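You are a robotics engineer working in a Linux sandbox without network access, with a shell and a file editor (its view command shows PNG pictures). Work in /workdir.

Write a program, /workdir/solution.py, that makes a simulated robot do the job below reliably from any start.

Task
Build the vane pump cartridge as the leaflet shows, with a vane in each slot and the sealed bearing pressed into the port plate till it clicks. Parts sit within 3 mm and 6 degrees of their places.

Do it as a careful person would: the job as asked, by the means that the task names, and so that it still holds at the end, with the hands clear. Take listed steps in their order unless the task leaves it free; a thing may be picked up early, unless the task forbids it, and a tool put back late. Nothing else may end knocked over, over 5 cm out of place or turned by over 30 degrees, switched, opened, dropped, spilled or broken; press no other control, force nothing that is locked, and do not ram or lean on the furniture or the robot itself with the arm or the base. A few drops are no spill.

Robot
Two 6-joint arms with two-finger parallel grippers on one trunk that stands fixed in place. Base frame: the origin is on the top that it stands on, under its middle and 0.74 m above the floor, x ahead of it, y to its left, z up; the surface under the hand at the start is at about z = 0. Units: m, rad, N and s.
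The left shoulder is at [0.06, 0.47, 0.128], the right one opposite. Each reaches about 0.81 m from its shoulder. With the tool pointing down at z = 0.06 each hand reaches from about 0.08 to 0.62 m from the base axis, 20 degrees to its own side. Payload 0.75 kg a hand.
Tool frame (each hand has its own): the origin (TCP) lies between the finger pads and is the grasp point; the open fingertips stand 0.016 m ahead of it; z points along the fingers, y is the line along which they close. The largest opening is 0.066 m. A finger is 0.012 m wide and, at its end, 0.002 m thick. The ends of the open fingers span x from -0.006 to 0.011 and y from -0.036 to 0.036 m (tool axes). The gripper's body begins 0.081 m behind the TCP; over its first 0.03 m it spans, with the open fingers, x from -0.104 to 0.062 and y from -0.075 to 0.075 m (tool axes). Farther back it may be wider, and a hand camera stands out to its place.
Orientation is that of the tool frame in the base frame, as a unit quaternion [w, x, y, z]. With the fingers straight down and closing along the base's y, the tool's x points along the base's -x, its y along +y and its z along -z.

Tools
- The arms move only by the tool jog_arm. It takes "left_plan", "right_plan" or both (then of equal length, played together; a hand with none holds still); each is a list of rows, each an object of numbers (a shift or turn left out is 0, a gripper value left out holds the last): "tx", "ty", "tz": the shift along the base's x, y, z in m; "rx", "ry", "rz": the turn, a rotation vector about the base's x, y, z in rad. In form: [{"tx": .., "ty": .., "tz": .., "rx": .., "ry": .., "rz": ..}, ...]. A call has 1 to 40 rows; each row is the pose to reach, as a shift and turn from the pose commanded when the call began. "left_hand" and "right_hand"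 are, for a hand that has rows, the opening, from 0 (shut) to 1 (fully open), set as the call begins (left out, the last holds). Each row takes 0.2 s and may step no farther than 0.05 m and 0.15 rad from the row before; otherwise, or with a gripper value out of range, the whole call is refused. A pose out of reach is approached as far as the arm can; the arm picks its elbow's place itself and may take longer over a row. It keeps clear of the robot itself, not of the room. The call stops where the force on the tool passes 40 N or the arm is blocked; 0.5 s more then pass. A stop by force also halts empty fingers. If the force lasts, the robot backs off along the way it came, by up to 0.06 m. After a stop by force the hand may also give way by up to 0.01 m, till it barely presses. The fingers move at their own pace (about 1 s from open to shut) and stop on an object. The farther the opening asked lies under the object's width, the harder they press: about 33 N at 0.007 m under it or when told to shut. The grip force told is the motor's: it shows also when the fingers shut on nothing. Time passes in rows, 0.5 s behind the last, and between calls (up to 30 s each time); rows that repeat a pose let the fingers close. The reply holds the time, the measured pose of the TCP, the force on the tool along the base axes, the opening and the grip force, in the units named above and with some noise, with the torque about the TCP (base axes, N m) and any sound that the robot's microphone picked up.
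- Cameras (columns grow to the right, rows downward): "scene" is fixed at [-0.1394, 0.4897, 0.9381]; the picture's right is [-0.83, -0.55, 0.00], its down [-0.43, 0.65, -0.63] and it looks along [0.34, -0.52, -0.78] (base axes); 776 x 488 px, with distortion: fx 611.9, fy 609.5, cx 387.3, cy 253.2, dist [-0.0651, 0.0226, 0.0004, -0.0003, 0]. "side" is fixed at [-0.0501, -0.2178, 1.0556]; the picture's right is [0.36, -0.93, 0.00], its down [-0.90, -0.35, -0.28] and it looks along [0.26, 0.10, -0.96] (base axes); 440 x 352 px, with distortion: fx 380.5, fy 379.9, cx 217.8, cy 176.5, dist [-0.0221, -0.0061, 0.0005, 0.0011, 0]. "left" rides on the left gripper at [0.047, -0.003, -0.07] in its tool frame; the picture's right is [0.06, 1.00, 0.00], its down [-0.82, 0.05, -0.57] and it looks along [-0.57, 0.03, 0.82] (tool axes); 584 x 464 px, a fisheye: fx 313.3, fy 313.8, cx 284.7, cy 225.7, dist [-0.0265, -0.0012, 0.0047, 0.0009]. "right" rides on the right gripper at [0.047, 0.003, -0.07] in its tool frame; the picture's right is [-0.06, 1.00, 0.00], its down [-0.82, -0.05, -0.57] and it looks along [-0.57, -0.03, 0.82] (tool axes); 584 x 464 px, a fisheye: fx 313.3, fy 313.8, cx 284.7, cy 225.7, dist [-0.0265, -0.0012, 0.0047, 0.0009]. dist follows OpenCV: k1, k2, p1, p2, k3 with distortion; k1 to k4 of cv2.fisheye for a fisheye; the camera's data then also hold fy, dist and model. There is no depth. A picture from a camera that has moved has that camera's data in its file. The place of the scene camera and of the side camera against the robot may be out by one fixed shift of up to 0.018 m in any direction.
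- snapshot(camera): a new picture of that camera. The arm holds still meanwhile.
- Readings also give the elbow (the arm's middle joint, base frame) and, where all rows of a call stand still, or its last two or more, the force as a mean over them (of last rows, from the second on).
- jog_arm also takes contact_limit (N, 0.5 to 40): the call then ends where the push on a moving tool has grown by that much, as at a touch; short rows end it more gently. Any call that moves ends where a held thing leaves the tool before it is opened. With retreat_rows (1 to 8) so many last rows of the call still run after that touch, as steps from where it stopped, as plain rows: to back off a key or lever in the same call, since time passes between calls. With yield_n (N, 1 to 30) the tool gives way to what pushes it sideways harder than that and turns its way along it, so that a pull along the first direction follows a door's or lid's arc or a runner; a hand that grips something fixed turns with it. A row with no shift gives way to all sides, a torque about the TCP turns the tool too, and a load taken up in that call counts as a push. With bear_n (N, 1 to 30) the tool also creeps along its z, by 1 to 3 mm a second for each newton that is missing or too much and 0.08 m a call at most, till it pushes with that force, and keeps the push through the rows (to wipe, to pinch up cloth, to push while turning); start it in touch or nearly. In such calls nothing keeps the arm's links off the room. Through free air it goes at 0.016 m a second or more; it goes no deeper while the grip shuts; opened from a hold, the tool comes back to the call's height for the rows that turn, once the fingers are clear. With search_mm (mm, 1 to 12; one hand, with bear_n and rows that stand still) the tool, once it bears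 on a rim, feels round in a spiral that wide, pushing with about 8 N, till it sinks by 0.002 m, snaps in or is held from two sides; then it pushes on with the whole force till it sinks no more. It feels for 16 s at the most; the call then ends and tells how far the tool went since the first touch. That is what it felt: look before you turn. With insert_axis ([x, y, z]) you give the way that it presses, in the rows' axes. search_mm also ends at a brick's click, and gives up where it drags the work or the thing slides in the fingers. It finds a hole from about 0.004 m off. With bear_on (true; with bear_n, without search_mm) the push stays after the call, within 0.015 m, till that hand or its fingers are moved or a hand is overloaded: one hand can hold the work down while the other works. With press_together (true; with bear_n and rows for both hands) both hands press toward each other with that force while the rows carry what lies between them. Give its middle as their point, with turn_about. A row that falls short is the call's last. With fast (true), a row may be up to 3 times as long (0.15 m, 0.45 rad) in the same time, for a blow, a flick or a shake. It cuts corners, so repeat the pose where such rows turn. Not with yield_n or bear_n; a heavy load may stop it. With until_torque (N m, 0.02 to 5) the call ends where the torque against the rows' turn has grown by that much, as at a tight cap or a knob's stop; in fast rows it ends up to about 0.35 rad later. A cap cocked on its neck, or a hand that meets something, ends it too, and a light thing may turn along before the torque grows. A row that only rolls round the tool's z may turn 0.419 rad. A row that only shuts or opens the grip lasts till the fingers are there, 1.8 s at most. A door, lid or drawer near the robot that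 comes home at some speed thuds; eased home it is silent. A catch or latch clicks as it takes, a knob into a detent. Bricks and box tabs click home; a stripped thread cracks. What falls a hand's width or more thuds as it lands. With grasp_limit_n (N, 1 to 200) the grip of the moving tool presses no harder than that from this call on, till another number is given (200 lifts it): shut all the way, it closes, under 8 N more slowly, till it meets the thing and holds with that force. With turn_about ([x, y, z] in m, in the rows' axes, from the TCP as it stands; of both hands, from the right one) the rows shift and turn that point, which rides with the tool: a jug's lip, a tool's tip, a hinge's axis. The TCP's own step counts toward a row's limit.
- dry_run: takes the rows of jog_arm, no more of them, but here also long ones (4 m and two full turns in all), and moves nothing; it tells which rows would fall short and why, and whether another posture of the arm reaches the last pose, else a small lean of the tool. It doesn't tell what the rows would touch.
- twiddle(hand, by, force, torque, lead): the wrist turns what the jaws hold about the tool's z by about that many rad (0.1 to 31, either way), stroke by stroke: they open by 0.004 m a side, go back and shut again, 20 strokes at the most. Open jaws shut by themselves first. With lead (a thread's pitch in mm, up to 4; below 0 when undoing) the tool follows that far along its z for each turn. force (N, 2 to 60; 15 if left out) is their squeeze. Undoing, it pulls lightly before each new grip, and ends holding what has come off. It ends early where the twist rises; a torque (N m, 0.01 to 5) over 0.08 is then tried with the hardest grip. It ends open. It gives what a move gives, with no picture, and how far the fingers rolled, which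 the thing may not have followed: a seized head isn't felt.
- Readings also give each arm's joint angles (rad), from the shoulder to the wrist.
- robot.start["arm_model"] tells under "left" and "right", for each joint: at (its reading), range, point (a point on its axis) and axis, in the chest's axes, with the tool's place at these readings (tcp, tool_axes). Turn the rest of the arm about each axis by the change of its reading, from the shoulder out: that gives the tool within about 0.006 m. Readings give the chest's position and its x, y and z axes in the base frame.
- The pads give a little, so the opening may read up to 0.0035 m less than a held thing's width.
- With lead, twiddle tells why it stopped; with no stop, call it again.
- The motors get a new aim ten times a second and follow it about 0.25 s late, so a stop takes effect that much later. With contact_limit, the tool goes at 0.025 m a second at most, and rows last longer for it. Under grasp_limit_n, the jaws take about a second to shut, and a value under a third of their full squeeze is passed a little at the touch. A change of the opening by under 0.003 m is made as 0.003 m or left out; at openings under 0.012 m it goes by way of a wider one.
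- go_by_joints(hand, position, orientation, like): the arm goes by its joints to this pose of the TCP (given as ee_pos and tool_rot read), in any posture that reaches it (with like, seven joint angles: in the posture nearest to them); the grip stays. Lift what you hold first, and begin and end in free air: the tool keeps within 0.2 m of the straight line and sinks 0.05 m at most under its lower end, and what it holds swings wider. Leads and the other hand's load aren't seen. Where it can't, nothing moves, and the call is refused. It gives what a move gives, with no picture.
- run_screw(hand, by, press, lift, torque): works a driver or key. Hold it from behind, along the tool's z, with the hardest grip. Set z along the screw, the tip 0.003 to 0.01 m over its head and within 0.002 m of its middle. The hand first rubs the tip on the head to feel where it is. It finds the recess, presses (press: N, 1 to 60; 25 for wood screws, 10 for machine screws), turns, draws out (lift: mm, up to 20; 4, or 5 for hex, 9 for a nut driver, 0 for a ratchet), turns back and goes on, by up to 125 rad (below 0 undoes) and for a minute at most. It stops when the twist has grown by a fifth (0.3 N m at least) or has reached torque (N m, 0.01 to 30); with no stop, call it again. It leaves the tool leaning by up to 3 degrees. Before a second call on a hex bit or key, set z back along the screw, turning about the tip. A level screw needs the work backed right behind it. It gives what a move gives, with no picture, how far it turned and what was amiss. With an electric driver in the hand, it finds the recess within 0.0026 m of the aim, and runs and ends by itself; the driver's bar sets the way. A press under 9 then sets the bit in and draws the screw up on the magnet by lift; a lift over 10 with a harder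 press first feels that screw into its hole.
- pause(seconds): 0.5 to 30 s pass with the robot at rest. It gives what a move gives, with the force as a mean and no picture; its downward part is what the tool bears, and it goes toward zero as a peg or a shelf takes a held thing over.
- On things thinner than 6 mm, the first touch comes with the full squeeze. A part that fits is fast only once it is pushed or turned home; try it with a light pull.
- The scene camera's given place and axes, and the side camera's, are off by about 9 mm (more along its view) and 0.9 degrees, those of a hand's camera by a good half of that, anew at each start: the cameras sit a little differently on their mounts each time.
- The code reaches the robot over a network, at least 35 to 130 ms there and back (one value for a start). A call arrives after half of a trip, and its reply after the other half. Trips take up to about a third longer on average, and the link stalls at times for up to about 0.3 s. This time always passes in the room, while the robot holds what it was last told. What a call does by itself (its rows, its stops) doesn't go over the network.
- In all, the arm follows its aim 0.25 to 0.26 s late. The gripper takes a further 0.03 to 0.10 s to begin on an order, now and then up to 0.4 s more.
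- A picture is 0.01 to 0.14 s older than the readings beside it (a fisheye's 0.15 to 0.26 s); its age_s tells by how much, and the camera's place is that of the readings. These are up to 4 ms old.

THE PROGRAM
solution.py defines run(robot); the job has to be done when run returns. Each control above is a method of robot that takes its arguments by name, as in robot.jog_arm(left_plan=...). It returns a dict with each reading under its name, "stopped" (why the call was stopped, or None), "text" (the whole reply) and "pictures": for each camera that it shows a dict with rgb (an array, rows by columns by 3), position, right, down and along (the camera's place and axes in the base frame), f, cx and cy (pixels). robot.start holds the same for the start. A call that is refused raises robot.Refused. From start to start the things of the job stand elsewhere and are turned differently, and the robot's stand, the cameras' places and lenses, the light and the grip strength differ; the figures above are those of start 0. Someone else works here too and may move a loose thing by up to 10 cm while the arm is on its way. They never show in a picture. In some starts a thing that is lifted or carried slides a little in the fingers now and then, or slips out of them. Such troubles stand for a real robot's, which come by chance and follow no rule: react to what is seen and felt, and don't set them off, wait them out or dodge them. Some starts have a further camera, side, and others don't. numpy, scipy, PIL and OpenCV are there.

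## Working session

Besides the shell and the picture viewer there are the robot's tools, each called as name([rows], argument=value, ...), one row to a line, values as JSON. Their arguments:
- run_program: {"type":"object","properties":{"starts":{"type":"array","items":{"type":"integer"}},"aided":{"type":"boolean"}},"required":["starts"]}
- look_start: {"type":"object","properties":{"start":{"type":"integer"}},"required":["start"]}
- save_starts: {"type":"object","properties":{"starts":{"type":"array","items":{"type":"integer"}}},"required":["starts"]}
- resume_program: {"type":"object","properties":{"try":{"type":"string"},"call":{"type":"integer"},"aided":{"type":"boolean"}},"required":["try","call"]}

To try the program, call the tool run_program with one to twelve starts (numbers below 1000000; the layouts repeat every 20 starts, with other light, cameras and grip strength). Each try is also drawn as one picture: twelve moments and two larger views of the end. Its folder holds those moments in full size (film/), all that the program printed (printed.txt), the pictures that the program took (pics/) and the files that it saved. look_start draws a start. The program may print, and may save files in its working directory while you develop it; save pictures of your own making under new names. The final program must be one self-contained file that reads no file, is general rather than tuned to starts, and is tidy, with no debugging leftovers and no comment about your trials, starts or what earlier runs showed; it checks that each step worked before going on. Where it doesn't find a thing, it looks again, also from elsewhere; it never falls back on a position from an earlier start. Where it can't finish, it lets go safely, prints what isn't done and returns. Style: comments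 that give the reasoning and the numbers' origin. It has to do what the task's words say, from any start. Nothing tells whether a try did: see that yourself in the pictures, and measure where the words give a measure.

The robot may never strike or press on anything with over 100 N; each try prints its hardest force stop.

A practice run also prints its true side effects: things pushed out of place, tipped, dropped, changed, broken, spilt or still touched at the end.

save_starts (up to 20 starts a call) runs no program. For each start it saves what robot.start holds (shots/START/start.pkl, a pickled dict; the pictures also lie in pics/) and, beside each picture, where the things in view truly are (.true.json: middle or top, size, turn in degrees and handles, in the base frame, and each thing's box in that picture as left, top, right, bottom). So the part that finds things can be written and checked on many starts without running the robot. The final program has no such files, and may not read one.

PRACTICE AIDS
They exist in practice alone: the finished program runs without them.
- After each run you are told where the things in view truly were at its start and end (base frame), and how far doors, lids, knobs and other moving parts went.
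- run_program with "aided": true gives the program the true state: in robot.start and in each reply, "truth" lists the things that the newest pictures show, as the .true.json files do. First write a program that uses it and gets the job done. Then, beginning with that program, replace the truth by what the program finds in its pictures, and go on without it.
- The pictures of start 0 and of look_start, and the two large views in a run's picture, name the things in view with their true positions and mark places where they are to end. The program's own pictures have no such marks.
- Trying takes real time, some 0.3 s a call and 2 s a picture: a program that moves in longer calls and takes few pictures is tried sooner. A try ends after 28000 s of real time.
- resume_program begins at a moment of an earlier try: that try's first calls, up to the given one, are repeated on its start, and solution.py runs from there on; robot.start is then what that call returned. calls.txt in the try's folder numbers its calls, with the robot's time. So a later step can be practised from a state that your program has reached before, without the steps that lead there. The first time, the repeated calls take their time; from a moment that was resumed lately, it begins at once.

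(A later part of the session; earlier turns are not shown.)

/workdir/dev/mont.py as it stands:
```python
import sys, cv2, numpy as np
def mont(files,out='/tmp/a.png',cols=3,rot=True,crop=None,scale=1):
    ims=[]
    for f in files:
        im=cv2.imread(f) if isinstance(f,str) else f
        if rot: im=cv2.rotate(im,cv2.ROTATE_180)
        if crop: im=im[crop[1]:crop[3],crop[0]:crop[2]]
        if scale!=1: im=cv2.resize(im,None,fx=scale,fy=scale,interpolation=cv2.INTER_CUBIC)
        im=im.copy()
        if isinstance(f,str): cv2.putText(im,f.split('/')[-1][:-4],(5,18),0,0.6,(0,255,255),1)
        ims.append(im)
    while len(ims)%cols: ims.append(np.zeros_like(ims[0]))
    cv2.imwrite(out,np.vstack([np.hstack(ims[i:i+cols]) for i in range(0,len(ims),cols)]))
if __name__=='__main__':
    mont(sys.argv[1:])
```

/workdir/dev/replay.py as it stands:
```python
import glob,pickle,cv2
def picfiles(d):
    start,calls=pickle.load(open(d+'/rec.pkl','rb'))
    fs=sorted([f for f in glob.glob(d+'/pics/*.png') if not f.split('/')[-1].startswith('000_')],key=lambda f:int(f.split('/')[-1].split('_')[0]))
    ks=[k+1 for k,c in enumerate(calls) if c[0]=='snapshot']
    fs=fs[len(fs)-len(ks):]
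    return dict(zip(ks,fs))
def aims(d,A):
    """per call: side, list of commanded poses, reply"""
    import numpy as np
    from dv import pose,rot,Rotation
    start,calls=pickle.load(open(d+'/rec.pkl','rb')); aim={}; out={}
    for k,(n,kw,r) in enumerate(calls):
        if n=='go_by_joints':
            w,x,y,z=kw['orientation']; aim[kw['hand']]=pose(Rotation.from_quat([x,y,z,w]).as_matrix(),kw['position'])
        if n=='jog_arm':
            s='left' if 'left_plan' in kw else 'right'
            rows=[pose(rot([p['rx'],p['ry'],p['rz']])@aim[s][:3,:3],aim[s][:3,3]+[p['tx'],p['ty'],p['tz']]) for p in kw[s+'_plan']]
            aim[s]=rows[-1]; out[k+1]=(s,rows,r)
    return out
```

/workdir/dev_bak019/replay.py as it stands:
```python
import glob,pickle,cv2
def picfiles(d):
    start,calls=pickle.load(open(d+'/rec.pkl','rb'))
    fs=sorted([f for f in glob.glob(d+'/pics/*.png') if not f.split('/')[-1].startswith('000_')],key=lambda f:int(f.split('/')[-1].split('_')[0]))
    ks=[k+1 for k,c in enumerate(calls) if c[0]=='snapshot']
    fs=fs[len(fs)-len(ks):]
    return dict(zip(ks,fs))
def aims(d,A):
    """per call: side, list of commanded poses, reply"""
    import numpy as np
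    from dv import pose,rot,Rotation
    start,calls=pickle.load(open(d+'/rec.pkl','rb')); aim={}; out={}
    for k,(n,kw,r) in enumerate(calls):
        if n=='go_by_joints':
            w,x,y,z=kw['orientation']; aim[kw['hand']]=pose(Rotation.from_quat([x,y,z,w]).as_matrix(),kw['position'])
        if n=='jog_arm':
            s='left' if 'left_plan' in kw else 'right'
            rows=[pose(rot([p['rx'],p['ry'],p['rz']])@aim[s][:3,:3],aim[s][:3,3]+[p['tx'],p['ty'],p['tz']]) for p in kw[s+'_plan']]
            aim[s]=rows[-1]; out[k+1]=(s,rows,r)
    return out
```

```bash
cd /workdir/dev; sed -n 281,620p p6_job.py; cat rec.py mk.sh
```

```text
        if model is VANE:
            # A vane goes in from 20.7 mm out, and the ring's wall is 30 to 33 mm out.
            slots = [T @ shift((21.9 + 0.3 * (bore(yaw_of(T) - yaw_of(self.stack[0].T)) - 30)) * MM, 0, STUB * MM)
                     for T in alike(ROTOR, self.thing(ROTOR).T)]
            return [T for T in slots if all(norm(T[:3, 3] - t.T[:3, 3]) > 0.01 for t in self.stack if t.model is VANE)]
        # On the leaflet the rotor's slots stand at 30 degrees to the line of the pins.
        return [self.stack[0].T @ shift(z=SEATS[model].height * MM) @ spin(30 * DEG if model is ROTOR else 0)]

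    def inspect(self, thing):
        """If the part that is due was last seen over a seat, looks down on it; if it sits there,
        it joins the stack."""
        model, arm = thing.model, self.busy

        def home():
            return min(self.homes(model), key=lambda T: norm(T[:2, 3] - thing.T[:2, 3]))

        if model is not self.due or norm(home()[:2, 3] - thing.T[:2, 3]) > 0.015:
            return False
        top, cloud = np.r_[self.stack[0].T[:2, 3], (DECK + RING_H) * MM], self.cloud()
        poses = [arm.facing(top, yaw * DEG, lean * DEG, 0.16, lean * DEG) for yaw in range(0, 360, 15) for lean in (15, 25, 35)]
        poses = [T for T in poses if arm.reaches(T) and room_for(T, [MAX_OPENING], cloud) > 15]
        if not poses:
            self.use(next(other for other in self.arms if other is not arm))
            raise Setback("the hand can't look down on the fixture")
        arm.travel(min(poses, key=lambda T: norm(arm.joints_for(T) - arm.q)), CARRY)
        arm.grip(MAX_OPENING)
        view = arm.look()
        if not self.sight(view, self.stack, (3, 3, 3, 0.7, 0.7, 1.5), 14, [(model, home())]):
            raise Setback("the fixture is not to be seen")
        if model is VANE:
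            self.sight_rotor(view)
            seen = Thing(model, home())
            seated = slot_is_filled(view, seen.T) and faces_are_clear(view, self.stack[0].T, self.thing(ROTOR).T)
        else:
            seen = Thing(model, home() @ shift(z=SEATS[model].rest * MM))
            # From above, chamfers make a part look about 2 mm lower than it is.
            seated = (self.sight(view, [seen], (1, 1, 4, 1.5, 1.5, 3), 5, least=0.45)
                      and np.all(abs(untwist(shift(z=2 * MM) @ inverse(home()) @ seen.T) / UNITS)
                                 < (2, 2, 4, 4, 4, 8 if model.period else 180)))
        log(' seated', seated, untwist(inverse(home()) @ seen.T) / UNITS)
        if seated:
            thing.T = home() @ shift(z=SEATS[model].rest * MM) @ spin(yaw_of(inverse(home()) @ seen.T) * (model is ROTOR))
            self.missing.remove([thing])
            self.things.append(thing)
            self.stack.append(thing)
        return seated

    # ---- picking up and setting down

    def pick(self, thing, way):
        arm, grasp = way.arm, way.grasp
        self.use(arm)
        thing.T = way.start
        group = self.racked if thing in self.racked else [thing]

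        def sight(spread, reach):
            if not self.sight(arm.look(), group, spread, reach):
                self.lose(group)
                raise Setback(f"the {group[0].model.name} is not where it was")

        arm.grip(grasp.opening)
        tool = thing.T @ grasp.tool
        back = max(CARRY + 0.01 - apply(tool, TIP)[2], 0.05) / tool[2, 2]
        arm.travel(arm.pulled_in(tool @ shift(z=back)), CARRY)
        sight((6, 6, 4, 1, 1, 3), 25)
        # A fallen vane is too small to tell its height by, so the fingertips feel for the bench.
        short = 4 if thing.model is FALLEN[0] else 0
        for k in range(7):
            above = short if k else 22
            arm.land(shift(z=above * MM) @ levelled(thing.T) @ grasp.tool, PICK_RISE - above if k < 2 else 30)
            sight((2, 2, 2, 1, 1, 2), 10)
            off = untwist(inverse(shift(z=above * MM) @ levelled(thing.T) @ grasp.tool) @ arm.tool) / UNITS
            log(' pick off', off)
            if k and np.all(abs(off) < (1 + 0.1 * k) * np.array([1.2, 0.8, 1.6, 2, 2, 2])):
                break
        if short:
            arm.sink(3 * short, give=2)
            thing.T = shift(z=(arm.tool[2, 3] - (thing.T @ grasp.tool)[2, 3])) @ thing.T
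        arm.grip(0, rows=7)
        log(' closed', arm.opening, arm.reply[arm.side + '_grip_force'], arm.reply[arm.side + '_force'])
        if thing in self.racked:
            self.racked.remove(thing)
        if abs(arm.opening - grasp.width) > 3.5:
            arm.grip(grasp.opening)
            self.lose([thing])
            raise Setback(f"the fingers have missed the {thing.model.name}")
        self.things.remove(thing)
        self.hold = Hold(arm, grasp, thing)
        arm.glide(24, hold=0)
        arm.move(shift(z=0.03) @ arm.target, step=0.015)
        log(' lifted', arm.opening, arm.reply[arm.side + '_force'])
        self.hold.measure(arm.look())

    def let_go(self):
        hold, thing = self.hold, self.hold.thing
        thing.T = hold.place
        if thing.model in FALLEN and tilt_of(thing.T) > 45 * DEG:
            thing.model, thing.T = VANE, thing.T @ inverse(UPRIGHT[thing.model])
        hold.arm.grip(hold.grasp.opening)
        self.hold = None
        self.things.append(thing)

    def set_down(self, place, measure=True):
        hold, arm = self.hold, self.hold.arm
        arm.travel(hold.tool_for(shift(z=PICK_RISE * MM) @ place), CARRY + 0.02)
        if measure:
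            hold.measure(arm.look())
        arm.land(hold.tool_for(shift(z=12 * MM) @ place), 30)
        arm.sink(24, give=3)
        hold.check()
        self.let_go()
        arm.glide(32, hold=0)

    def put_aside(self):
        """After a setback: stands the part that was in the fingers on the bench, to be taken afresh."""
        hold, thing = self.hold, self.hold.thing
        try:
            hold.check()
            cloud = self.cloud()
            place = next((T for _, spot in self.spots(thing) for T in turned(spot @ spin(yaw_of(hold.place)), 2 * np.pi, 30)
                          if strain(hold.arm, hold.tool_for(T), hold.grasp, PICK_RISE, cloud) < 6), None)
            if place is None:
                raise Unfinished(f"there is no room for the {thing.model.name}")
            self.set_down(place, measure=False)
        except Setback:
            if hold.arm.opening > 1.5:
                raise
            self.let_go()
        self.lose([thing])

    # ---- fitting

    def insert(self, end):
        """Brings the held part into its seat, steering by one picture of both, and lets go."""
        hold, arm, model = self.hold, self.hold.arm, self.hold.thing.model
        seat = SEATS[model]
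        base = self.thing(ROTOR) if model is VANE else self.stack[0]
        home = inverse(base.T) @ shift(z=-seat.release * MM) @ end

        def over(height):
            return hold.tool_for(base.T @ home @ shift(z=height * MM))

        def offset():
            return untwist(inverse(base.T @ home) @ hold.place) / UNITS

        def measure(close):
            view = arm.look()
            # Close over its slot a vane is black on black.
            if close and model is VANE:
                hold.check()
            else:
                hold.measure(view)
            cover = [(model, hold.place)]
            self.sight(view, self.stack, (1, 1, 1, 0.3, 0.3, 0.4) if close else (3, 3, 3, 0.7, 0.7, 1.5), 6 if close else 14, cover, least=0.4)
            if model is VANE:
                self.sight_rotor(view, cover)

        for attempt in range(4):
            first = over(max(seat.clear, CARRY / MM - seat.height))
            if model in (RING, PLATE):
                # These hide much of the fixture, so the first look is from 70 mm aside.
                side = first[:3, 1] * np.sign(first[:3, 1] @ (arm.shoulder - first[:3, 3]))
                first = shift(*0.07 * side) @ first
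            arm.travel(first, CARRY + apply(arm.tool, TIP)[2] - hold.place[2, 3])
            measure(close=False)
            for k in range(7):
                height = seat.entry + (4 if k else 13)
                arm.land(over(height), seat.clear - height)
                measure(close=True)
                off = offset() - [0, 0, height, 0, 0, 0]
                log(' seat off', off)
                if k and np.all(abs(off) < (1 + 0.08 * k) * seat.slack):
                    break
            if np.any(abs(off) > 3 * seat.slack):
                raise Setback(f"the {model.name} can't be lined up with its seat")
            arm.sink(offset()[2] - seat.release + seat.push)
            log(' at', offset())
            for _ in range(2):
                if offset()[2] > seat.release + 4:
                    arm.feel()
                    log(' felt', offset())
            hold.check()
            if offset()[2] < seat.caught:
                self.let_go()
                self.lose([hold.thing])
                return arm.glide(32, hold=0)
            arm.rise(seat.entry + 8 - offset()[2])
        raise Setback(f"the {model.name} does not go in")

    def take_further(self, thing):
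        """Takes a part to its seat or, if no one grasp will do, to a better place on the bench.
        Tells whether there was a way."""
        model, cloud = thing.model, self.cloud(thing)
        if model in FALLEN:
            standing = [T @ UPRIGHT[model] for _, spot in self.spots(thing)[:40:4] for T in turned(spot, 2 * np.pi, 30)]
            endings = holds(self.arms, RIGHTING[model], standing, PICK_RISE, cloud)
        else:
            seat = SEATS[model]
            endings = holds(self.arms, GRASPS[model], [shift(z=seat.release * MM) @ T for T in self.homes(model)],
                            seat.clear - seat.release, cloud)
        way = direct = direct_way(model, levelled(thing.T), endings, cloud)
        if not direct or direct.cost > 2 * DETOUR:
            beginnings = holds(self.arms, GRASPS[model], alike(model, levelled(thing.T))[:2], PICK_RISE, cloud)
            relay = way_to_the_bench(model, beginnings, endings, self.spots(thing), cloud)
            log('  costs', direct and direct.cost, relay and relay.cost)
            if relay and (not direct or relay.cost + DETOUR < direct.cost):
                way = relay
        if way:
            log('===', 'direct' if way is direct else 'relay', model.name, model.high, way.arm.side, 'lean %.0f cost %.1f' % (np.arcsin(way.grasp.tool[2, 0]) / DEG, way.cost), way.end[:2, 3])
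            self.pick(thing, way)
            if way is direct and model in SEATS:
                self.insert(way.end)
            else:
                self.set_down(way.end)
        return bool(way)

    def reach_for(self, thing, grasps, above):
        """Brings the open fingers to that height (mm) over a grasp of a seated part."""
        ways = holds(self.arms, grasps, [thing.T], 35, self.cloud(thing))
        if not ways:
            raise Unfinished(f"no hand reaches the {thing.model.name}")
        _, arm, grasp, _ = ways[0]
        self.use(arm)
        arm.grip(grasp.opening)
        arm.travel(shift(z=0.035) @ thing.T @ grasp.tool, CARRY)
        for k in range(7):
            self.sight(arm.look(), self.stack, (2, 2, 2, 0.5, 0.5, 1), 10, least=0.4)
            off = untwist(inverse(shift(z=above * MM) @ thing.T @ grasp.tool) @ arm.tool) / UNITS
            log(' reach off', off)
            if k > 1 and np.all(abs(off[:2]) < (1 + 0.1 * k) * np.array([1.0, 0.7])):
                break
            height = above if k else 13
            arm.land(shift(z=height * MM) @ thing.T @ grasp.tool, 35 - height)
        return arm, grasp

    @property
    def rotor_turn(self):
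        """How far the rotor has turned from where the leaflet shows it."""
        return wrap(yaw_of(inverse(self.homes(ROTOR)[0]) @ self.thing(ROTOR).T), ROTOR.period)

    def square_rotor(self):
        """Turns the rotor back by its shaft, as feeling for a slot may have turned it."""
        log('=== square %.1f' % (self.rotor_turn / DEG))
        rotor = self.thing(ROTOR)
        arm, grasp = self.reach_for(rotor, GRASPS[ROTOR], 0)
        arm.grip(0, rows=7)
        back = rotor.T @ spin(-self.rotor_turn) @ inverse(rotor.T)
        arm.follow([arm.joints_for(blend(arm.target, back @ arm.target, t)) for t in (0.5, 1)], hold=2)
        arm.grip(grasp.opening)
        carry_along(self.stack[2:], back @ rotor.T)
        self.lose([self.stack.pop()])               # so that it is all looked at again
        arm.glide(32, hold=0)

    def press_bearing(self):
        """Pushes the bearing down with the fingertips, harder and harder till it clicks."""
        bearing = self.thing(BEARING)
        arm, grasp = self.reach_for(bearing, PRESSES, 4)
        # Each step adds about 4 N; the robot's own stop at 40 N ends the pressing at the latest.
        for _ in range(14):
            arm.glide(-4)
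            log(' press', untwist(inverse(bearing.T @ grasp.tool) @ arm.tool) / UNITS, arm.reply[arm.side + '_force'])
            if self.clicked:
                return arm.rise(35)
        raise Setback("the bearing has not clicked")

    # ---- step by step

    @property
    def due(self):
        """The kind of part that goes on next; None when all are on."""
        return (ORDER + [None])[len(self.stack) - 1]

    @property
    def clicked(self):
        return self.due is None and any(sound in arm.heard for arm in self.arms for sound in ("snap", "click"))

    def step(self):
        """Does the next thing that the state of the job calls for."""
        if not self.stack:
            self.survey()
        elif self.hold:
            self.put_aside()
        elif self.missing:
            self.find(self.missing[0])
        elif self.due is PLATE and abs(self.rotor_turn) > 3.5 * DEG:
            self.square_rotor()
        elif self.due:
            for arm in self.arms:
                arm.heard = ""
            loose = [t for t in self.things if t.model.name == self.due.name and t not in self.stack]
            if not any(self.take_further(t) for t in sorted(loose, key=lambda t: t in self.racked)):
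                raise Unfinished(f"no hand can bring the {self.due.name} to its seat")
        else:
            self.press_bearing()

    def back_off(self):
        """Takes the hand, and what it holds, straight up from where a step has failed."""
        if self.busy:
            lowest = min(apply(self.busy.tool, TIP)[2], self.hold.place[2, 3] if self.hold else 1)
            self.busy.rise(np.clip((CARRY - lowest) / MM, 8, 60))

    def build(self):
        steps, failed = Counter(), False
        while not (self.stack and self.clicked):
            steps[len(self.stack)] += 1
            if steps[len(self.stack)] > PATIENCE:
                raise Unfinished("too many setbacks")
            try:
                if failed:
                    self.back_off()
                failed = False
                self.step()
            except Setback as setback:
                print("Setback:", setback)
                log('=== SETBACK', setback)
                failed = True

    def stand_clear(self):
        for action in (self.back_off, lambda: self.hold and self.put_aside(), lambda: self.use(None)):
            try:
                action()
            except (Setback, Unfinished) as trouble:
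                print("While standing clear:", trouble)


def run(robot):
    job = Job(robot)
    try:
        job.build()
        print("Done: all parts are seen in their seats, and the bearing has clicked home.")
    except Unfinished as reason:
        unfitted = Counter(model.name for model in ORDER[max(len(job.stack) - 1, 0):])
        print(f"Not done, as {reason}.  Not fitted: {dict(unfitted)}.  The bearing is not pressed home.")
    job.stand_clear()


# ---- DEV ONLY: recorder
import pickle as _pickle, time as _time, builtins as _b
np.set_printoptions(suppress=True, precision=2, linewidth=170)
_LOG = open('log.txt', 'w')
def log(*a):
    _b.print('[%d]' % len(_REC.calls), *a, file=_LOG, flush=True)
_SHOWN = []; _POSES = []
def _name(m):
    if isinstance(m, Group): return [(_name(k), T) for k, T in m.members]
    return next((k for k, v in _MODELS.items() if v is m), '?')
def show(view, model, T, others=()):
    n = getattr(view, 'call', len(_REC.calls))
    _SHOWN.append((n, view.arm.side, visible_edges(view, model, T, others)[1].astype(np.float32)))
    _POSES.append(dict(call=n, side=view.arm.side, cam=view.T, mount=view.arm.mount, errors=view.arm.errors, q=view.q, opening=view.opening,
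                       model=_name(model), T=T, others=[(_name(m), W) for m, W in others]))
def _strip(r):
    r = dict(r)
    if 'pictures' in r:
        r['pictures'] = {c: {k: v for k, v in p.items() if k != 'rgb'} for c, p in r['pictures'].items()}
    return r
class _Recorder:
    def __init__(self, robot):
        self._r = robot; self.start = robot.start; self.Refused = robot.Refused; self.calls = []
    def __getattr__(self, name):
        def call(**kw):
            try:
                r = getattr(self._r, name)(**kw)
            except self.Refused as e:
                self.calls.append((name, kw, str(e))); log('REFUSED', name, e); raise
            self.calls.append((name, kw, _strip(r)))
            odd = [k for k in r if not k.startswith(('left_', 'right_', 'chest')) and 'joints allow' not in k and k not in ('clock', 'stopped', 'text', 'pictures', 'truth', 'stops so far')]
            if name != 'snapshot' and (r.get('stopped') or odd): log('NOTE', name, r.get('stopped'), [(k, r[k]) for k in odd])
            return r
        return call
_look = Arm.look
def _looked(self):
    v = _look(self); v.call = len(_REC.calls); return v
Arm.look = _looked
_run = run
def run(robot):
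    global _REC
    _REC = _Recorder(robot)
    t = _time.process_time()
    try:
        _run(_REC)
    finally:
        log('cpu', _time.process_time() - t)
        _pickle.dump((_strip(robot.start), _REC.calls), open('rec.pkl', 'wb')); _pickle.dump(_SHOWN, open('shown.pkl', 'wb')); _pickle.dump(_POSES, open('poses.pkl', 'wb'))

# ---- DEV ONLY: states for resume_program
import os as _os
_MODELS = {**{k: v for k, v in globals().items() if isinstance(v, Model)}, 'FLAT': FALLEN[0], 'EDGE': FALLEN[1]}
def _save(job):
    if job.hold or not job.stack: return
    names = {id(v): k for k, v in _MODELS.items()}
    pack = lambda o: (('thing', id(o)) if isinstance(o, Thing) else ('arm', o.side) if isinstance(o, Arm) else [pack(x) for x in o] if isinstance(o, list) else o)
    things = {id(t): {**vars(t), 'model': names[id(t.model)]} for t in job.things + sum(job.missing, [])}
    _pickle.dump(dict(things=things, job={k: pack(v) for k, v in vars(job).items() if k not in ('robot', 'arms')},
                      arms={a.side: {k: v for k, v in vars(a).items() if k not in ('robot', 'reply')} for a in job.arms},
                      replies={a.side: _strip(a.reply) for a in job.arms}), open('state_%d.pkl' % (len(_REC.calls) + _BASE), 'wb'))
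def _load(job, f):
    d = _pickle.load(open(f, 'rb')); things = {}
    for k, v in d['things'].items():
        things[k] = Thing(_MODELS[v['model']], v['T'])
    arms = {a.side: a for a in job.arms}
    unpack = lambda o: ([unpack(x) for x in o] if isinstance(o, list) else things[o[1]] if isinstance(o, tuple) and o[0] == 'thing' else arms[o[1]] if isinstance(o, tuple) and o[0] == 'arm' else o)
    vars(job).update({k: unpack(v) for k, v in d['job'].items()})
    for s, a in arms.items(): vars(a).update(d['arms'][s]); a.reply = d['replies'][s]
_BASE = 0
_step = Job.step
def _saved_step(self):
    _save(self); return _step(self)
Job.step = _saved_step
if _os.path.exists('/workdir/dev/resume.txt'):
    _f = open('/workdir/dev/resume.txt').read().strip(); _BASE = int(_f.split('_')[-1][:-4])
    Job.survey = lambda self: _load(self, _f)
    _init = Arm.__init__
    def _arm_init(self, robot, side):
        real = robot.start; robot.start = _pickle.load(open('/workdir/shots/0/start.pkl', 'rb')); _init(self, robot, side); robot.start = real
    Arm.__init__ = _arm_init
cd /workdir/dev; cat p1_geom.py p2_vision.py p3_arm.py p4_survey.py p5_plan.py p6_job.py rec.py > ../solution.py; python3 -m py_compile ../solution.py; python3 -m pyflakes ../solution.py 2>/dev/null
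```

```bash
cd /workdir; ls runs | tail -20; ls runs/022_start33; cat runs/022_start33/printed.txt | tail -20; cat dev/st.py; cat dev/lg.sh; cat dev/see.py; cat dev/dv.py
```

```text
019_start24
019_start26
019_start27
019_start29
019_start31
020_start23
021_start21
021_start22
021_start24
021_start26
021_start27
021_start31
022_start22
022_start24
022_start28
022_start30
022_start32
022_start33
022_start34
022_start35
calls.txt
film
film.png
log.txt
pics
poses.pkl
printed.txt
rec.pkl
shown.pkl
solution.py
state_112.pkl
state_140.pkl
state_143.pkl
state_169.pkl
state_172.pkl
state_197.pkl
state_200.pkl
state_225.pkl
state_228.pkl
state_247.pkl
state_277.pkl
state_280.pkl
state_306.pkl
state_309.pkl
state_330.pkl
state_333.pkl
state_363.pkl
state_366.pkl
state_395.pkl
state_398.pkl
state_43.pkl
state_57.pkl
state_87.pkl
state_90.pkl
state_98.pkl
Setback: the rotor is not where it was
Done: all parts are seen in their seats, and the bearing has clicked home.
import glob,re,sys,numpy as np
np.set_printoptions(suppress=True,precision=2,linewidth=170)
num=r'-?\d+\.?\d*'
H={};AT={};SE={}
for pat in sys.argv[1:]:
  for f in sorted(glob.glob(f'/workdir/runs/{pat}*/log.txt')):
    cur=None;lean=None;n=0
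    for l in open(f):
        m=re.search(r'=== (direct|relay) (.*?) \[.*?\] (\w+) lean (-?\d+)',l)
        if m: cur,lean,n=m.group(2),int(m.group(4)),0
        m=re.search(r'^\[(\d+)\]\s+held (.*) score (\S+) n (\d+) \[(.*)\]',l)
        if m: H.setdefault(m.group(2),[]).append((f.split('/')[3],int(m.group(1)),lean,n,float(m.group(3)),int(m.group(4)),np.array(m.group(5).split(),float))); n+=1
        m=re.search(r'^\[(\d+)\]  at \[(.*)\]',l)
        if m: AT.setdefault(cur,[]).append(np.array(m.group(2).split(),float))
        m=re.search(r'seated (\w+) \[(.*)\]',l)
        if m and cur!='vane': SE.setdefault(cur,[]).append(np.array(m.group(2).split(),float))
for k,v in H.items():
    print('==',k,len(v))
    for first in (True,False):
        w=[x for x in v if (x[3]==0)==first]
        if w: print(' first' if first else ' later','sd',np.percentile(abs(np.array([x[6] for x in w])),90,axis=0),'score p5 %.2f'%np.percentile([x[4] for x in w],5))
    if k=='vane':
        for lean in sorted({x[2] for x in v}):
            w=[x for x in v if x[2]==lean]; print('  lean',lean,len(w),'n',np.percentile([x[5] for x in w],[0,50,100]),'score',np.percentile([x[4] for x in w],[0,50]),np.percentile(abs(np.array([x[6] for x in w])),80,axis=0))
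    for x in v:
        if abs(x[6][:3]).max()>2.5 or abs(x[6][3:5]).max()>4: print('   ',x)
for k,v in AT.items(): print('at',k,np.sort(np.array(v)[:,2]) if k!='vane' else np.percentile(np.array(v)[:,2],[0,10,50,70,90]))
for k,v in SE.items(): print('seated',k,np.sort(np.array(v)[:,2]),abs(np.array(v)).max(0))
awk -F'[][]' -v a=$2 -v b=$3 '$2>=a && $2<=b' /workdir/runs/$1*/log.txt | grep -v "stops so far" | cut -c1-150
# usage: see.py run call[,call..] [scale] [half] [cols] [raw]
import sys,pickle,glob,cv2,numpy as np
from mont import mont
d=glob.glob(f'/workdir/runs/{sys.argv[1]}*')[0]; calls=[int(c) for c in sys.argv[2].split(',')]
sc=float(sys.argv[3]) if len(sys.argv)>3 else 1; half=int(sys.argv[4]) if len(sys.argv)>4 else 0; cols=int(sys.argv[5]) if len(sys.argv)>5 else min(3,len(calls))
S=pickle.load(open(d+'/shown.pkl','rb')); ims=[]
from replay import picfiles
PF=picfiles(d)
for c in calls:
    f=PF[c]
    im=cv2.imread(f); im=(255*(im/255.)**.75).astype(np.uint8); im=cv2.resize(im,None,fx=sc,fy=sc,interpolation=cv2.INTER_CUBIC); U=[u for n,s,u in S if n==c and len(u)]
    if len(sys.argv)<=6:
        for k,u in enumerate(U):
            for p in u: cv2.circle(im,tuple(np.round((p+.5)*sc-.5).astype(int)),1 if sc>2 else 0,[(0,0,255),(255,0,255),(0,255,255),(255,255,0)][k%4],-1)
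    if half:
        u=min(U,key=lambda u:np.ptp(u,axis=0).max()) if U else np.array([[292,232]]); m=np.round((u.min(0)+u.max(0))/2*sc).astype(int); H=int(half*sc)
        im=cv2.copyMakeBorder(im,H,H,H,H,cv2.BORDER_CONSTANT)[m[1]:m[1]+2*H,m[0]:m[0]+2*H]
    im=cv2.rotate(im,cv2.ROTATE_180); cv2.putText(im,str(c),(4,16),0,.55,(0,255,255),1); ims.append(im)
mont(ims,cols=cols,rot=False)
im=cv2.imread('/tmp/a.png')
if im.shape[1]>1400: k=1400/im.shape[1]; cv2.imwrite('/tmp/a.png',cv2.resize(im,None,fx=k,fy=k,interpolation=cv2.INTER_AREA))
import pickle, json, glob, time, os
for _f in ('p1_geom','p2_vision','p3_arm','p4_survey','p5_plan','p6_job'):
    _p=f'/workdir/dev/{_f}.py'
    if os.path.exists(_p): exec(compile(open(_p).read(),_p,'exec'))
from mont import mont
log=print
show=lambda *a,**k:None
FLAT,EDGE=FALLEN
np.set_printoptions(suppress=True,precision=2,linewidth=170)
def start(i): return pickle.load(open(f'/workdir/shots/{i}/start.pkl','rb'))
def truth(i):
    th={}
    for f in glob.glob(f'/workdir/shots/{i}/pics/*.true.json'):
        for t in json.load(open(f))['things']: th[(t['name'],tuple(t['centre']))]=t
    return list(th.values())
def overlay(v,items,sc=2,half=None,others=()):
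    im=cv2.resize(v.rgb[...,::-1],None,fx=sc,fy=sc,interpolation=cv2.INTER_CUBIC); U=[]
    for k,(m,T) in enumerate(items):
        P,uv,n=visible_edges(v,m,T,[o for o in list(items)+list(others) if o[1] is not T]); U.append(uv)
        for p in uv: cv2.circle(im,tuple(np.round((p+.5)*sc-.5).astype(int)),1,[(0,0,255),(255,0,255),(0,255,255),(255,255,0)][k%4],-1)
    if half:
        uv=U[0] if len(U[0]) else np.array([[292,232]]); c=np.round((uv.min(0)+uv.max(0))/2*sc).astype(int); H=half*sc
        im=cv2.copyMakeBorder(im,H,H,H,H,cv2.BORDER_CONSTANT)[c[1]:c[1]+2*H,c[0]:c[0]+2*H]
    return im
FX={0:(.24,0),3:(.24,0),5:(.24,-.1),11:(.29,-.05),13:(.24,.05),15:(.24,.1),19:(.29,.1),9:(.29,.15),12:(.29,.15),16:(.29,.15),17:(.29,.15),18:(.29,.15)}
class R0: start=None
def load(f,arm=None):
    d=pickle.load(open(f,'rb'))
    if arm is None:
        if R0.start is None: R0.start=start(0)
        arm=Arm(R0,d['side'])
    v=View(d['picture']); arm.mount=d['mount']; v.q,v.opening=d['q'],d['opening']; v.T=arm.tool_at(v.q)@arm.mount; v.free=arm.unhidden(v); v.arm=arm; return v
def bundle(build,p0,views,poses,free,rounds=(3,2,1.5),others=None):
    """refine params 'free' of build(p) and per-view poses"""
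    p=dict(p0); poses=list(poses)
    for r in rounds:
        m=build(p); data=[]
        for i,(v,T) in enumerate(zip(views,poses)):
            eye=inverse(inverse(v.T)@T)[:3,3]/MM; E=m.outline(eye)
            P,uv,n=visible_edges(v,m,T,others[i] if others else ())
            idx=np.array([np.argmin(((E[:,:3]*MM-x)**2).sum(1)) for x in P]); off,w=v.nearest_edges(uv,n,r)
            data.append((v,inverse(v.T)@T,eye,idx,n,(uv*n).sum(1)+off,w))
        def res(x):
            q=dict(p); q.update({k:p[k]+x[i] for i,k in enumerate(free)}); mm=build(q); o=len(free)
            return np.concatenate([((v.project(apply(C@twist(x[o+6*i:o+6*i+6]*np.repeat([MM,DEG],3)),mm.outline(eye)[idx,:3]*MM))*n).sum(1)-t)*w for i,(v,C,eye,idx,n,t,w) in enumerate(data)]+[x[:o]*.1])
        s=least_squares(res,np.zeros(len(free)+6*len(views)),loss='cauchy',f_scale=.5,max_nfev=8)
        p.update({k:p[k]+s.x[i] for i,k in enumerate(free)}); o=len(free)
        poses=[T@twist(s.x[o+6*i:o+6*i+6]*np.repeat([MM,DEG],3)) for i,T in enumerate(poses)]
        print('cost %.1f'%s.cost,{k:round(float(p[k]),2) for k in free})
    return p,poses
from replay import picfiles
class Run:
    def __init__(s,name):
        s.d=glob.glob(f'/workdir/runs/{name}*')[0]; s.start,s.calls=pickle.load(open(s.d+'/rec.pkl','rb')); s.PF=picfiles(s.d); s.poses=pickle.load(open(s.d+'/poses.pkl','rb'))
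        if R0.start is None: R0.start=start(0)
    def view(s,call):
        e=next(p for p in s.poses if p['call']==call); pic=dict(s.calls[call-1][2]['pictures'][e['side']]); pic['rgb']=cv2.imread(s.PF[call])[...,::-1].copy()
        v=View(pic); a=Arm(R0,e['side']); a.mount,a.errors=e['mount'],e['errors']; v.arm,v.q,v.opening,v.T,v.call=a,e['q'],e['opening'],e['cam'],call; v.free=a.unhidden(v); return v
    def items(s,call): return [(s.model(p['model']),p['T'],[(s.model(m),W) for m,W in p['others'] if m!='?']) for p in s.poses if p['call']==call]
    def model(s,m):
        if isinstance(m,str): return globals()[m]
        return Group([Thing(globals()[k],T) for k,T in m])
def job_at(f):
    d=pickle.load(open(f,'rb')); things={}
    if R0.start is None: R0.start=start(0)
    job=Job(R0)
    for k,v in d['things'].items():
        things[k]=Thing(globals()[v['model']],v['T'])
    arms={a.side:a for a in job.arms}
    unpack=lambda o:([unpack(x) for x in o] if isinstance(o,list) else things[o[1]] if isinstance(o,tuple) and o[0]=='thing' else arms[o[1]] if isinstance(o,tuple) and o[0]=='arm' else o)
    vars(job).update({k:unpack(v) for k,v in d['job'].items()})
    for s,a in arms.items(): vars(a).update(d['arms'][s]); a.reply=d['replies'][s]
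    return job
```

```bash
cd /workdir; grep -E "===|felt|seated False|SETBACK|wide|square|found" runs/022_start33/log.txt | head -60; sh dev/lg.sh 022_start33 0 125 | cut -c1-200 | grep -v "land\|sink" | head -120
```

```text
[57] === found rotor [26.8  26.98 38.  ] merit 0.57 [287.87 319.73   2.4  -30.08  16.31  53.85]
[57] === direct cam ring [41.98 42.   24.  ] left lean 0 cost 0.3 [0.24 0.05]
[90] === direct rotor [26.8  26.98 38.  ] left lean 0 cost 0.0 [0.24 0.05]
[97] === SETBACK the rotor is not where it was
[112] === found rotor [26.8  26.98 38.  ] merit 0.67 [287.13 319.7    2.98 -30.34  34.03 161.65]
[112] === direct rotor [26.8  26.98 38.  ] left lean -10 cost 0.2 [0.24 0.05]
[143] === direct vane [ 7.   2.4 24. ] right lean -10 cost 2.1 [0.22 0.04]
[172] === direct vane [ 7.   2.4 24. ] right lean -10 cost 2.1 [0.24 0.02]
[200] === direct vane [ 7.   2.4 24. ] right lean -20 cost 3.2 [0.26 0.04]
[228] === relay vane [ 7.   2.4 24. ] right lean -10 cost 4.1 [ 0.24 -0.1 ]
[247] === direct vane [ 7.   2.4 24. ] left lean -15 cost 2.6 [0.22 0.06]
[280] === direct vane [ 7.   2.4 24. ] left lean -25 cost 5.8 [0.24 0.07]
[309] === direct vane [ 7.   2.4 24. ] left lean -10 cost 4.3 [0.26 0.06]
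[333] === direct port plate [41.98 42.   19.  ] left lean 0 cost 0.1 [0.24 0.05]
[366] === direct bearing [13.95 14.   10.  ] right lean 10 cost 2.4 [0.23 0.05]
[3] mount [ 55.38   3.35 -81.41]
[6] mount [ 49.55  -5.6  -75.15]
[15]     fixture merit 1.13 [228.79  58.29   0.  ] [225.74  52.57  -1.2 ] ['0.79', '0.78', '0.75']
[15]     fixture merit -0.18 [369.04   3.49   0.  ] [367.21  34.89 -51.23] ['0.34', '0.28']
[15]     fixture merit -0.06 [579.79 -34.71   0.  ] [568.17 -36.28  21.62] ['0.34']
[34]     fixture merit 1.31 [236.14  52.02   0.  ] [235.85  50.8   -3.4 ] ['0.85', '0.85', '0.82']
[34]     fixture merit 1.31 [251.86  86.88   0.  ] [235.86  50.81  -3.35] ['0.85', '0.85', '0.82']
[34]     fixture merit 0.03 [594.64  68.52   0.  ] [583.81  68.26  18.6 ] ['0.43']
[43] calibrated 14 rms 1.08 prior 9.5
[43] leaflet 11.938606441020966 [0.53 0.11 0.  ] 0.0
[43]     vane rack merit 2.03 [ 105.31 -161.29    0.  ] [ 107.09 -165.93    2.93] ['0.94', '0.94', '0.90', '0.86']
[43]     vane rack merit 0.91 [  96.31 -138.79    0.  ] [ 104.37 -159.96   -3.47] ['0.94', '0.77']
[43]     vane rack merit -0.15 [ 142.62 -147.02    0.  ] [ 141.67 -144.47    1.15] ['0.40', '0.36', '0.36', '0.33']
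[43]     rotor block merit 2.08 [309.95 254.83   0.  ] [309.93 255.1    2.15] ['0.99', '0.91', '0.90', '0.88']
[43]     rotor block merit -0.27 [380.45  38.84   0.  ] [379.46  42.97   7.03] ['0.41', '0.36', '0.30', '0.27']
[43]     rotor block merit -0.43 [379.99  60.48   0.  ] [379.55  46.61   8.64] ['0.34', '0.29', '0.28', '0.26']
[43]     port plate merit 1.68 [381.44  34.56   0.  ] [382.26  34.42  -0.11] ['0.85', '0.82', '0.81', '0.80']
[43]     port plate merit 0.00 [ 54.95 218.83   0.  ] [ 55.94 215.02   1.  ] ['0.41', '0.39']
[43]     port plate merit -0.48 [299.73 332.87   0.  ] [302.36 333.3   -2.97] ['0.28', '0.22', '0.21']
[43]     cam ring merit 0.91 [ 54.95 214.33   0.  ] [ 48.22 210.85 -10.01] ['0.87', '0.85']
[43]     cam ring merit 0.10 [ 75.95 226.33   0.  ] [ 60.15 216.74 -10.17] ['0.50']
[43]     cam ring merit -0.08 [372.49  75.48   0.  ] [380.82  38.37 -13.31] ['0.56', '0.51', '0.28', '0.16']
[43]     rotor merit 0.29 [289.99 342.48   0.  ] [288.64 345.29  -2.38] ['0.62', '0.47', '0.40']
[43]     rotor merit -0.76 [361.94  -2.45   0.  ] [352.52  22.6    1.89] ['0.27', '0.24', '0.17', '0.15']
[43]     rotor merit -0.42 [289.81 300.71   0.  ] [286.67 295.58  -3.58] ['0.29', '0.26', '0.24']
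[43]     rotor merit 0.10 [279.49 322.98   2.8 ] [281.76 324.07  -3.58] ['0.50', '0.49', '0.32']
[43]     rotor merit 0.12 [307.99 330.48   2.8 ] [307.16 330.46   4.33] ['0.51', '0.45', '0.35']
[43]     rotor merit -0.02 [505.94 -61.44   2.8 ] [495.93 -69.5  -13.38] ['0.57', '0.21']
[43]     bearing merit 0.74 [352.23 -87.13   0.  ] [354.95 -88.34  -3.96] ['0.70', '0.59', '0.55', '0.49']
[43]     bearing merit -0.15 [291.95 314.83   0.  ] [289.53 303.88  -2.04] ['0.37', '0.35', '0.34']
[43]     bearing merit -0.16 [272.73 329.87   0.  ] [289.41 304.49  -0.93] ['0.37', '0.34', '0.33']
[43] calibrated 28 rms 1.00 prior 8.9
[43] mast [0. 0. 0. 0. 0. 0.]
[43] fixture [237.74  48.37   0.     0.     0.   179.92]
[43] leaflet [530. 112.   0.   0.   0.   0.]
[43] vane rack [ 105.48 -161.99    0.      0.      0.    111.93]
[43] rotor block [307.9  255.54   0.     0.     0.   169.5 ]
[43] port plate [380.52  34.88   0.     0.     0.     9.08]
[43] cam ring [ 52.13 214.05   0.     0.     0.    63.01]
[43] bearing [354.95 -88.34  -3.96   0.     0.     0.  ]
[50]     rotor merit 0.03 [288.64 345.29  -2.38] [288.72 336.66  -4.31] ['0.51', '0.42', '0.30']
[50]     rotor merit 0.03 [288.64 345.29   0.  ] [288.76 336.99  -3.71] ['0.51', '0.42', '0.30']
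[50]     rotor merit -0.28 [287.79 340.82   0.  ] [283.1  333.18   5.37] ['0.33', '0.31', '0.28']
[50]     rotor merit -0.58 [304.7  307.23   0.  ] [313.9  316.43   0.66] ['0.26', '0.19', '0.18']
[50]     rotor merit -0.76 [250.12 337.04   0.  ] [266.96 337.27   8.11] ['0.17', '0.14', '0.13']
[50]     rotor merit 0.69 [278.79 322.82   2.8 ] [285.13 318.55   3.25] ['0.70', '0.68', '0.51']
[50]     rotor merit -0.27 [302.62 334.04   2.8 ] [302.78 332.5    5.41] ['0.36', '0.30', '0.28']
[50]     rotor merit -0.11 [266.62 164.54   2.8 ] [277.04 164.89  19.65] ['0.35', '0.33']
[50]     rotor merit -0.57 [301.29 285.32  16.  ] [291.7  301.57  25.73] ['0.26', '0.21', '0.16']
[50]     rotor merit -0.51 [287.62 263.54  16.  ] [286.44 267.29  18.75] ['0.17', '0.12']
[50]     rotor merit -0.75 [325.29 280.82  16.  ] [316.21 286.62  11.53] ['0.18', '0.16', '0.12']
[50]     rotor merit -0.50 [304.29 289.82  18.8 ] [299.34 288.23  17.13] ['0.29', '0.21', '0.20']
[50]     rotor merit -0.49 [295.12 227.54  18.8 ] [297.62 243.56  20.33] ['0.16', '0.15']
[50]     rotor merit -0.54 [305.62 253.04  18.8 ] [315.23 277.13  27.79] ['0.13', '0.12']
[57]     rotor merit -0.03 [288.64 345.29  -2.38] [287.39 337.21  -6.57] ['0.58', '0.36', '0.23']
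[57]     rotor merit -0.05 [288.64 345.29   0.  ] [287.45 337.16  -6.57] ['0.58', '0.34', '0.23']
[57]     rotor merit -0.05 [288.35 341.68   0.  ] [287.52 336.55  -6.76] ['0.58', '0.34', '0.23']
[57]     rotor merit -0.52 [303.35 305.68   0.  ] [307.54 317.11  -2.05] ['0.26', '0.22', '0.20']
[57]     rotor merit -0.76 [266.79 370.     0.  ] [276.47 367.11   1.15] ['0.19', '0.14', '0.11']
[57]     rotor merit 0.57 [277.85 323.68   2.8 ] [287.87 319.73   2.4 ] ['0.66', '0.66', '0.45']
[57]     rotor merit -0.24 [304.85 331.18   2.8 ] [305.46 333.63   6.95] ['0.45', '0.26', '0.24']
[57]     rotor merit -0.26 [302.79 352.     2.8 ] [304.95 350.7    2.65] ['0.33', '0.33', '0.28']
[57]     rotor merit -0.57 [303.35 280.18  16.  ] [303.17 295.07  11.35] ['0.24', '0.20', '0.19']
[57]     rotor merit -0.67 [309.42 259.34  16.  ] [310.39 261.28  19.56] ['0.22', '0.18', '0.13']
[57]     rotor merit -0.74 [285.42 262.34  16.  ] [293.73 264.42  17.91] ['0.18', '0.16', '0.12']
[57]     rotor merit -0.20 [246.35 116.69  48.8 ] [244.92 119.39  51.07] ['0.37', '0.23']
[57]     rotor merit -0.21 [267.35 106.19  12.8 ] [266.61  95.5    9.07] ['0.30', '0.29']
[57]     rotor merit -0.73 [292.29 254.5   18.8 ] [289.53 258.15  24.46] ['0.22', '0.16', '0.09']
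[57] === found rotor [26.8  26.98 38.  ] merit 0.57 [287.87 319.73   2.4  -30.08  16.31  53.85]
[57] === direct cam ring [41.98 42.   24.  ] left lean 0 cost 0.3 [0.24 0.05]
[60]   sight cam ring 1 score 0.99 n 241 [-2.44 -1.63  0.29 -0.28  0.57  0.14] tilt 0.6
[62]   sight cam ring 1 score 0.77 n 164 [-0.88  0.7   2.55 -0.15 -0.05  0.78] tilt 0.7
[62]  pick off [-0.08 -0.17  2.71 -0.27 -0.09  0.74]
[64]   sight cam ring 1 score 0.77 n 157 [-0.45 -0.12  0.93  0.09  0.34  0.24] tilt 0.9
[64]  pick off [ 1.59  0.28  0.76  0.31 -0.02  0.04]
[66]   sight cam ring 1 score 0.80 n 160 [ 0.33 -0.02 -0.07  0.06 -0.22  0.05] tilt 0.7
[66]  pick off [ 0.35  1.03 -1.19  0.16  0.02 -0.06]
[68]   sight cam ring 1 score 0.78 n 159 [-0.1   0.11  0.01 -0.17  0.14  0.01] tilt 0.9
[68]  pick off [ 0.25  0.24 -1.08  0.16  0.02 -0.05]
[69]  closed 11.0 27.1 [1.9, 2.3, 5.5]
[71]  lifted 11.0 [0.7, -0.3, -10.2]
[72]   held cam ring score 0.73 n 138 [ 0.78  0.88  1.    1.38 -1.48  0.73] w 11.0
[74]   held cam ring score 0.63 n 135 [ 0.12  0.88 -8.24  0.19  1.42 -0.69] w 11.0
[74]   sight fixture 1 score 0.80 n 355 [ 0.52  0.1   0.09  0.21 -0.21  0.02] tilt 0.3
[76]   held cam ring score 0.70 n 133 [ 0.38 -1.27 -2.81 -0.14 -2.81  0.77] w 11.0
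[76]   sight fixture 1 score 0.68 n 252 [ 0.01 -1.43  0.48 -0.41 -0.06  0.09] tilt 0.3
[76]  seat off [-0.08 -0.62 -6.9  -0.1  -2.96  0.7 ]
[78]   held cam ring score 0.73 n 134 [ 0.37  0.14  0.19  0.49 -0.14  0.49] w 11.0
[78]   sight fixture 1 score 0.62 n 251 [ 0.28  0.47  0.76  0.01  0.39 -0.3 ] tilt 0.2
[78]  seat off [ 0.67 -0.25 -0.43  0.66 -0.62  1.1 ]
[80]   held cam ring score 0.74 n 133 [ 0.28  0.13  0.   -0.07 -0.64  0.08] w 11.0
[80]   sight fixture 1 score 0.68 n 253 [ 0.32  0.19  1.    0.01 -0.08 -0.  ] tilt 0.2
[80]  seat off [ 0.35 -0.13 -1.08 -0.02 -0.85  0.04]
[85]  at [-1.16 -0.16  1.82 -0.01 -0.38  0.39]
[90]   sight fixture 1 score 0.74 n 242 [ 0.04  0.22  1.08  0.83 -0.39  0.38] tilt 0.7
[90]   sight cam ring 1 score 0.97 n 220 [-0.56  0.04 -3.26 -1.42  0.07 -0.98] tilt 0.8
[90]  seated True [-0.56  0.04 -3.26 -1.42  0.07 -0.98]
[90] === direct rotor [26.8  26.98 38.  ] left lean 0 cost 0.0 [0.24 0.05]
[93]   sight rotor 1 score 0.70 n 258 [-0.66  1.09  1.16  0.33 -0.01 -0.93] tilt 32.6
[95]   sight rotor 1 score 0.77 n 241 [ 1.21 -0.6   0.63  0.33  3.06  2.2 ] tilt 32.2
[95]  pick off [-2.04 -2.83 -6.12  0.48 -4.45  2.43]
[97]   sight rotor 1 score 0.13 n 184 [ 3.41  0.44  1.47 -0.13  0.54  0.47] tilt 32.4
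[97] === SETBACK the rotor is not where it was
[105]     rotor merit 0.10 [288.46 321.06   3.67] [275.19 313.41  -8.14] ['0.58', '0.41', '0.31']
[105]     rotor merit -0.14 [288.46 321.06   0.  ] [277.2  318.58   7.09] ['0.38', '0.35', '0.34']
[105]     rotor merit -0.09 [276.73 335.81   0.  ] [280.83 333.41  -8.14] ['0.44', '0.40', '0.27']
[105]     rotor merit -0.88 [332.23 322.31   0.  ] [329.19 319.96  -8.  ] ['0.12', '0.12', '0.08']
[105]     rotor merit -0.46 [258.72 305.19   0.  ] [278.   331.89 -10.86] ['0.29', '0.25', '0.20']
[105]     rotor merit -0.46 [267.73 317.81   2.8 ] [271.46 318.6   -1.79] ['0.27', '0.24', '0.23']
[105]     rotor merit 0.77 [293.23 325.31   2.8 ] [287.37 319.63   2.76] ['0.73', '0.69', '0.56']
[105]     rotor merit -0.10 [293.03 345.51   2.8 ] [292.78 343.61  -3.39] ['0.46', '0.35', '0.30']
[105]     rotor merit -0.62 [305.23 280.31  16.  ] [299.71 290.6   14.49] ['0.24', '0.20', '0.15']
[105]     rotor merit -0.80 [285.72 261.69  16.  ] [294.7  264.43  17.25] ['0.16', '0.12', '0.12']
[105]     rotor merit -0.69 [309.72 258.69  16.  ] [308.85 261.91  19.71] ['0.19', '0.18', '0.14']
[105]     rotor merit -0.36 [266.23 112.31  16.2 ] [252.03 106.22  25.33] ['0.28', '0.16']
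[105]     rotor merit -0.62 [293.03 290.01  18.8 ] [285.61 291.1   24.35] ['0.23', '0.19', '0.15']
[105]     rotor merit -0.65 [312.53 275.01  18.8 ] [316.14 261.66  21.8 ] ['0.25', '0.17', '0.13']
[112]     rotor merit 0.18 [288.46 321.06   3.67] [276.93 315.79  -1.65] ['0.58', '0.44', '0.36']
[112]     rotor merit 0.18 [288.46 321.06   0.  ] [276.99 315.75  -1.53] ['0.55', '0.45', '0.37']
[112]     rotor merit -0.08 [276.86 335.47   0.  ] [281.11 331.91 -12.96] ['0.46', '0.39', '0.27']
```

```bash
cd /workdir/dev; python3 see.py 022_start33 93,95,97,115,117,119 1.5 130 3; sh lg.sh 022_start33 112 140 | grep -v "sink\|merit"
```

```text
[112] === direct rotor [26.8  26.98 38.  ] left lean -10 cost 0.2 [0.24 0.05]
[115]   sight rotor 1 score 0.71 n 253 [-0.41  0.4   0.32  1.85  0.44 -0.36] tilt 32.9
[116]   land 0 [ 0.3  -0.18  0.8 ]
[117]   sight rotor 1 score 0.75 n 218 [ 0.63 -0.59  0.63 -0.21  0.23 -0.09] tilt 32.9
[117]  pick off [ 1.51  0.73 -0.14 -0.3  -0.33  0.19]
[118]   land 1 [-0.37  0.48 -1.1 ]
[119]   sight rotor 1 score 0.70 n 212 [-0.27 -0.11  0.43  0.27 -0.    0.16] tilt 33.1
[119]  pick off [-0.92 -0.32  1.2   0.64 -0.07  0.31]
[120]  closed 11.5 27.4 [1.9, -0.8, 3.9]
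[122]  lifted 11.5 [1.4, -0.2, -10.3]
[123]   held rotor score 0.72 n 164 [-0.2  -0.63  0.61 -0.85 -0.58 -0.23] w 11.5
[126]   held rotor score 0.70 n 162 [-0.68 -0.17 -0.72  0.01  2.65  0.  ] w 11.5
[126]   sight fixture 2 score 0.61 n 427 [-0.46  0.28 -4.22 -0.78  0.49  0.12] tilt 0.2
[127]   land 0 [ 0.59  1.11 -3.01]
[128]   held rotor score 0.60 n 166 [ 0.23  0.73 -0.4   1.23 -0.67  0.33] w 11.5
[128]   sight fixture 2 score 0.67 n 332 [-0.12 -1.09  1.93 -0.3   0.19 -0.28] tilt 0.6
[128]  seat off [-0.99 -0.1  -5.35  0.63 -0.59  0.86]
[129]   land 1 [ 0.39 -0.64 -0.64]
[130]   held rotor score 0.64 n 163 [ 0.32  0.25  1.31  0.01 -1.85  0.46] w 11.5
[130]   sight fixture 2 score 0.69 n 333 [ 0.09  0.19  0.08  0.19 -0.09  0.02] tilt 0.3
[130]  seat off [ 0.46  1.28  0.59  0.13 -1.81  0.3 ]
[131]   land 2 [-2.7  -1.78  0.32]
[132]   held rotor score 0.67 n 163 [ 0.04 -0.    0.01 -0.04 -0.09 -0.01] w 11.5
[132]   sight fixture 2 score 0.64 n 331 [ 0.17 -0.11  0.13 -0.16  0.07 -0.07] tilt 0.5
[132]  seat off [ 3.3   0.38  0.22  0.15 -0.49 -0.34]
[133]   land 3 [-0.5   0.45  0.11]
[134]   held rotor score 0.65 n 163 [-0.04  0.08  0.03  0.11  0.02  0.11] w 11.5
[134]   sight fixture 2 score 0.64 n 332 [ 0.16  0.1  -0.21  0.01  0.05 -0.03] tilt 0.5
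[134]  seat off [ 0.18 -0.56  0.34  0.04 -0.23  0.02]
[138]  at [-1.04  0.74  1.84  0.34 -0.03  0.03]
```

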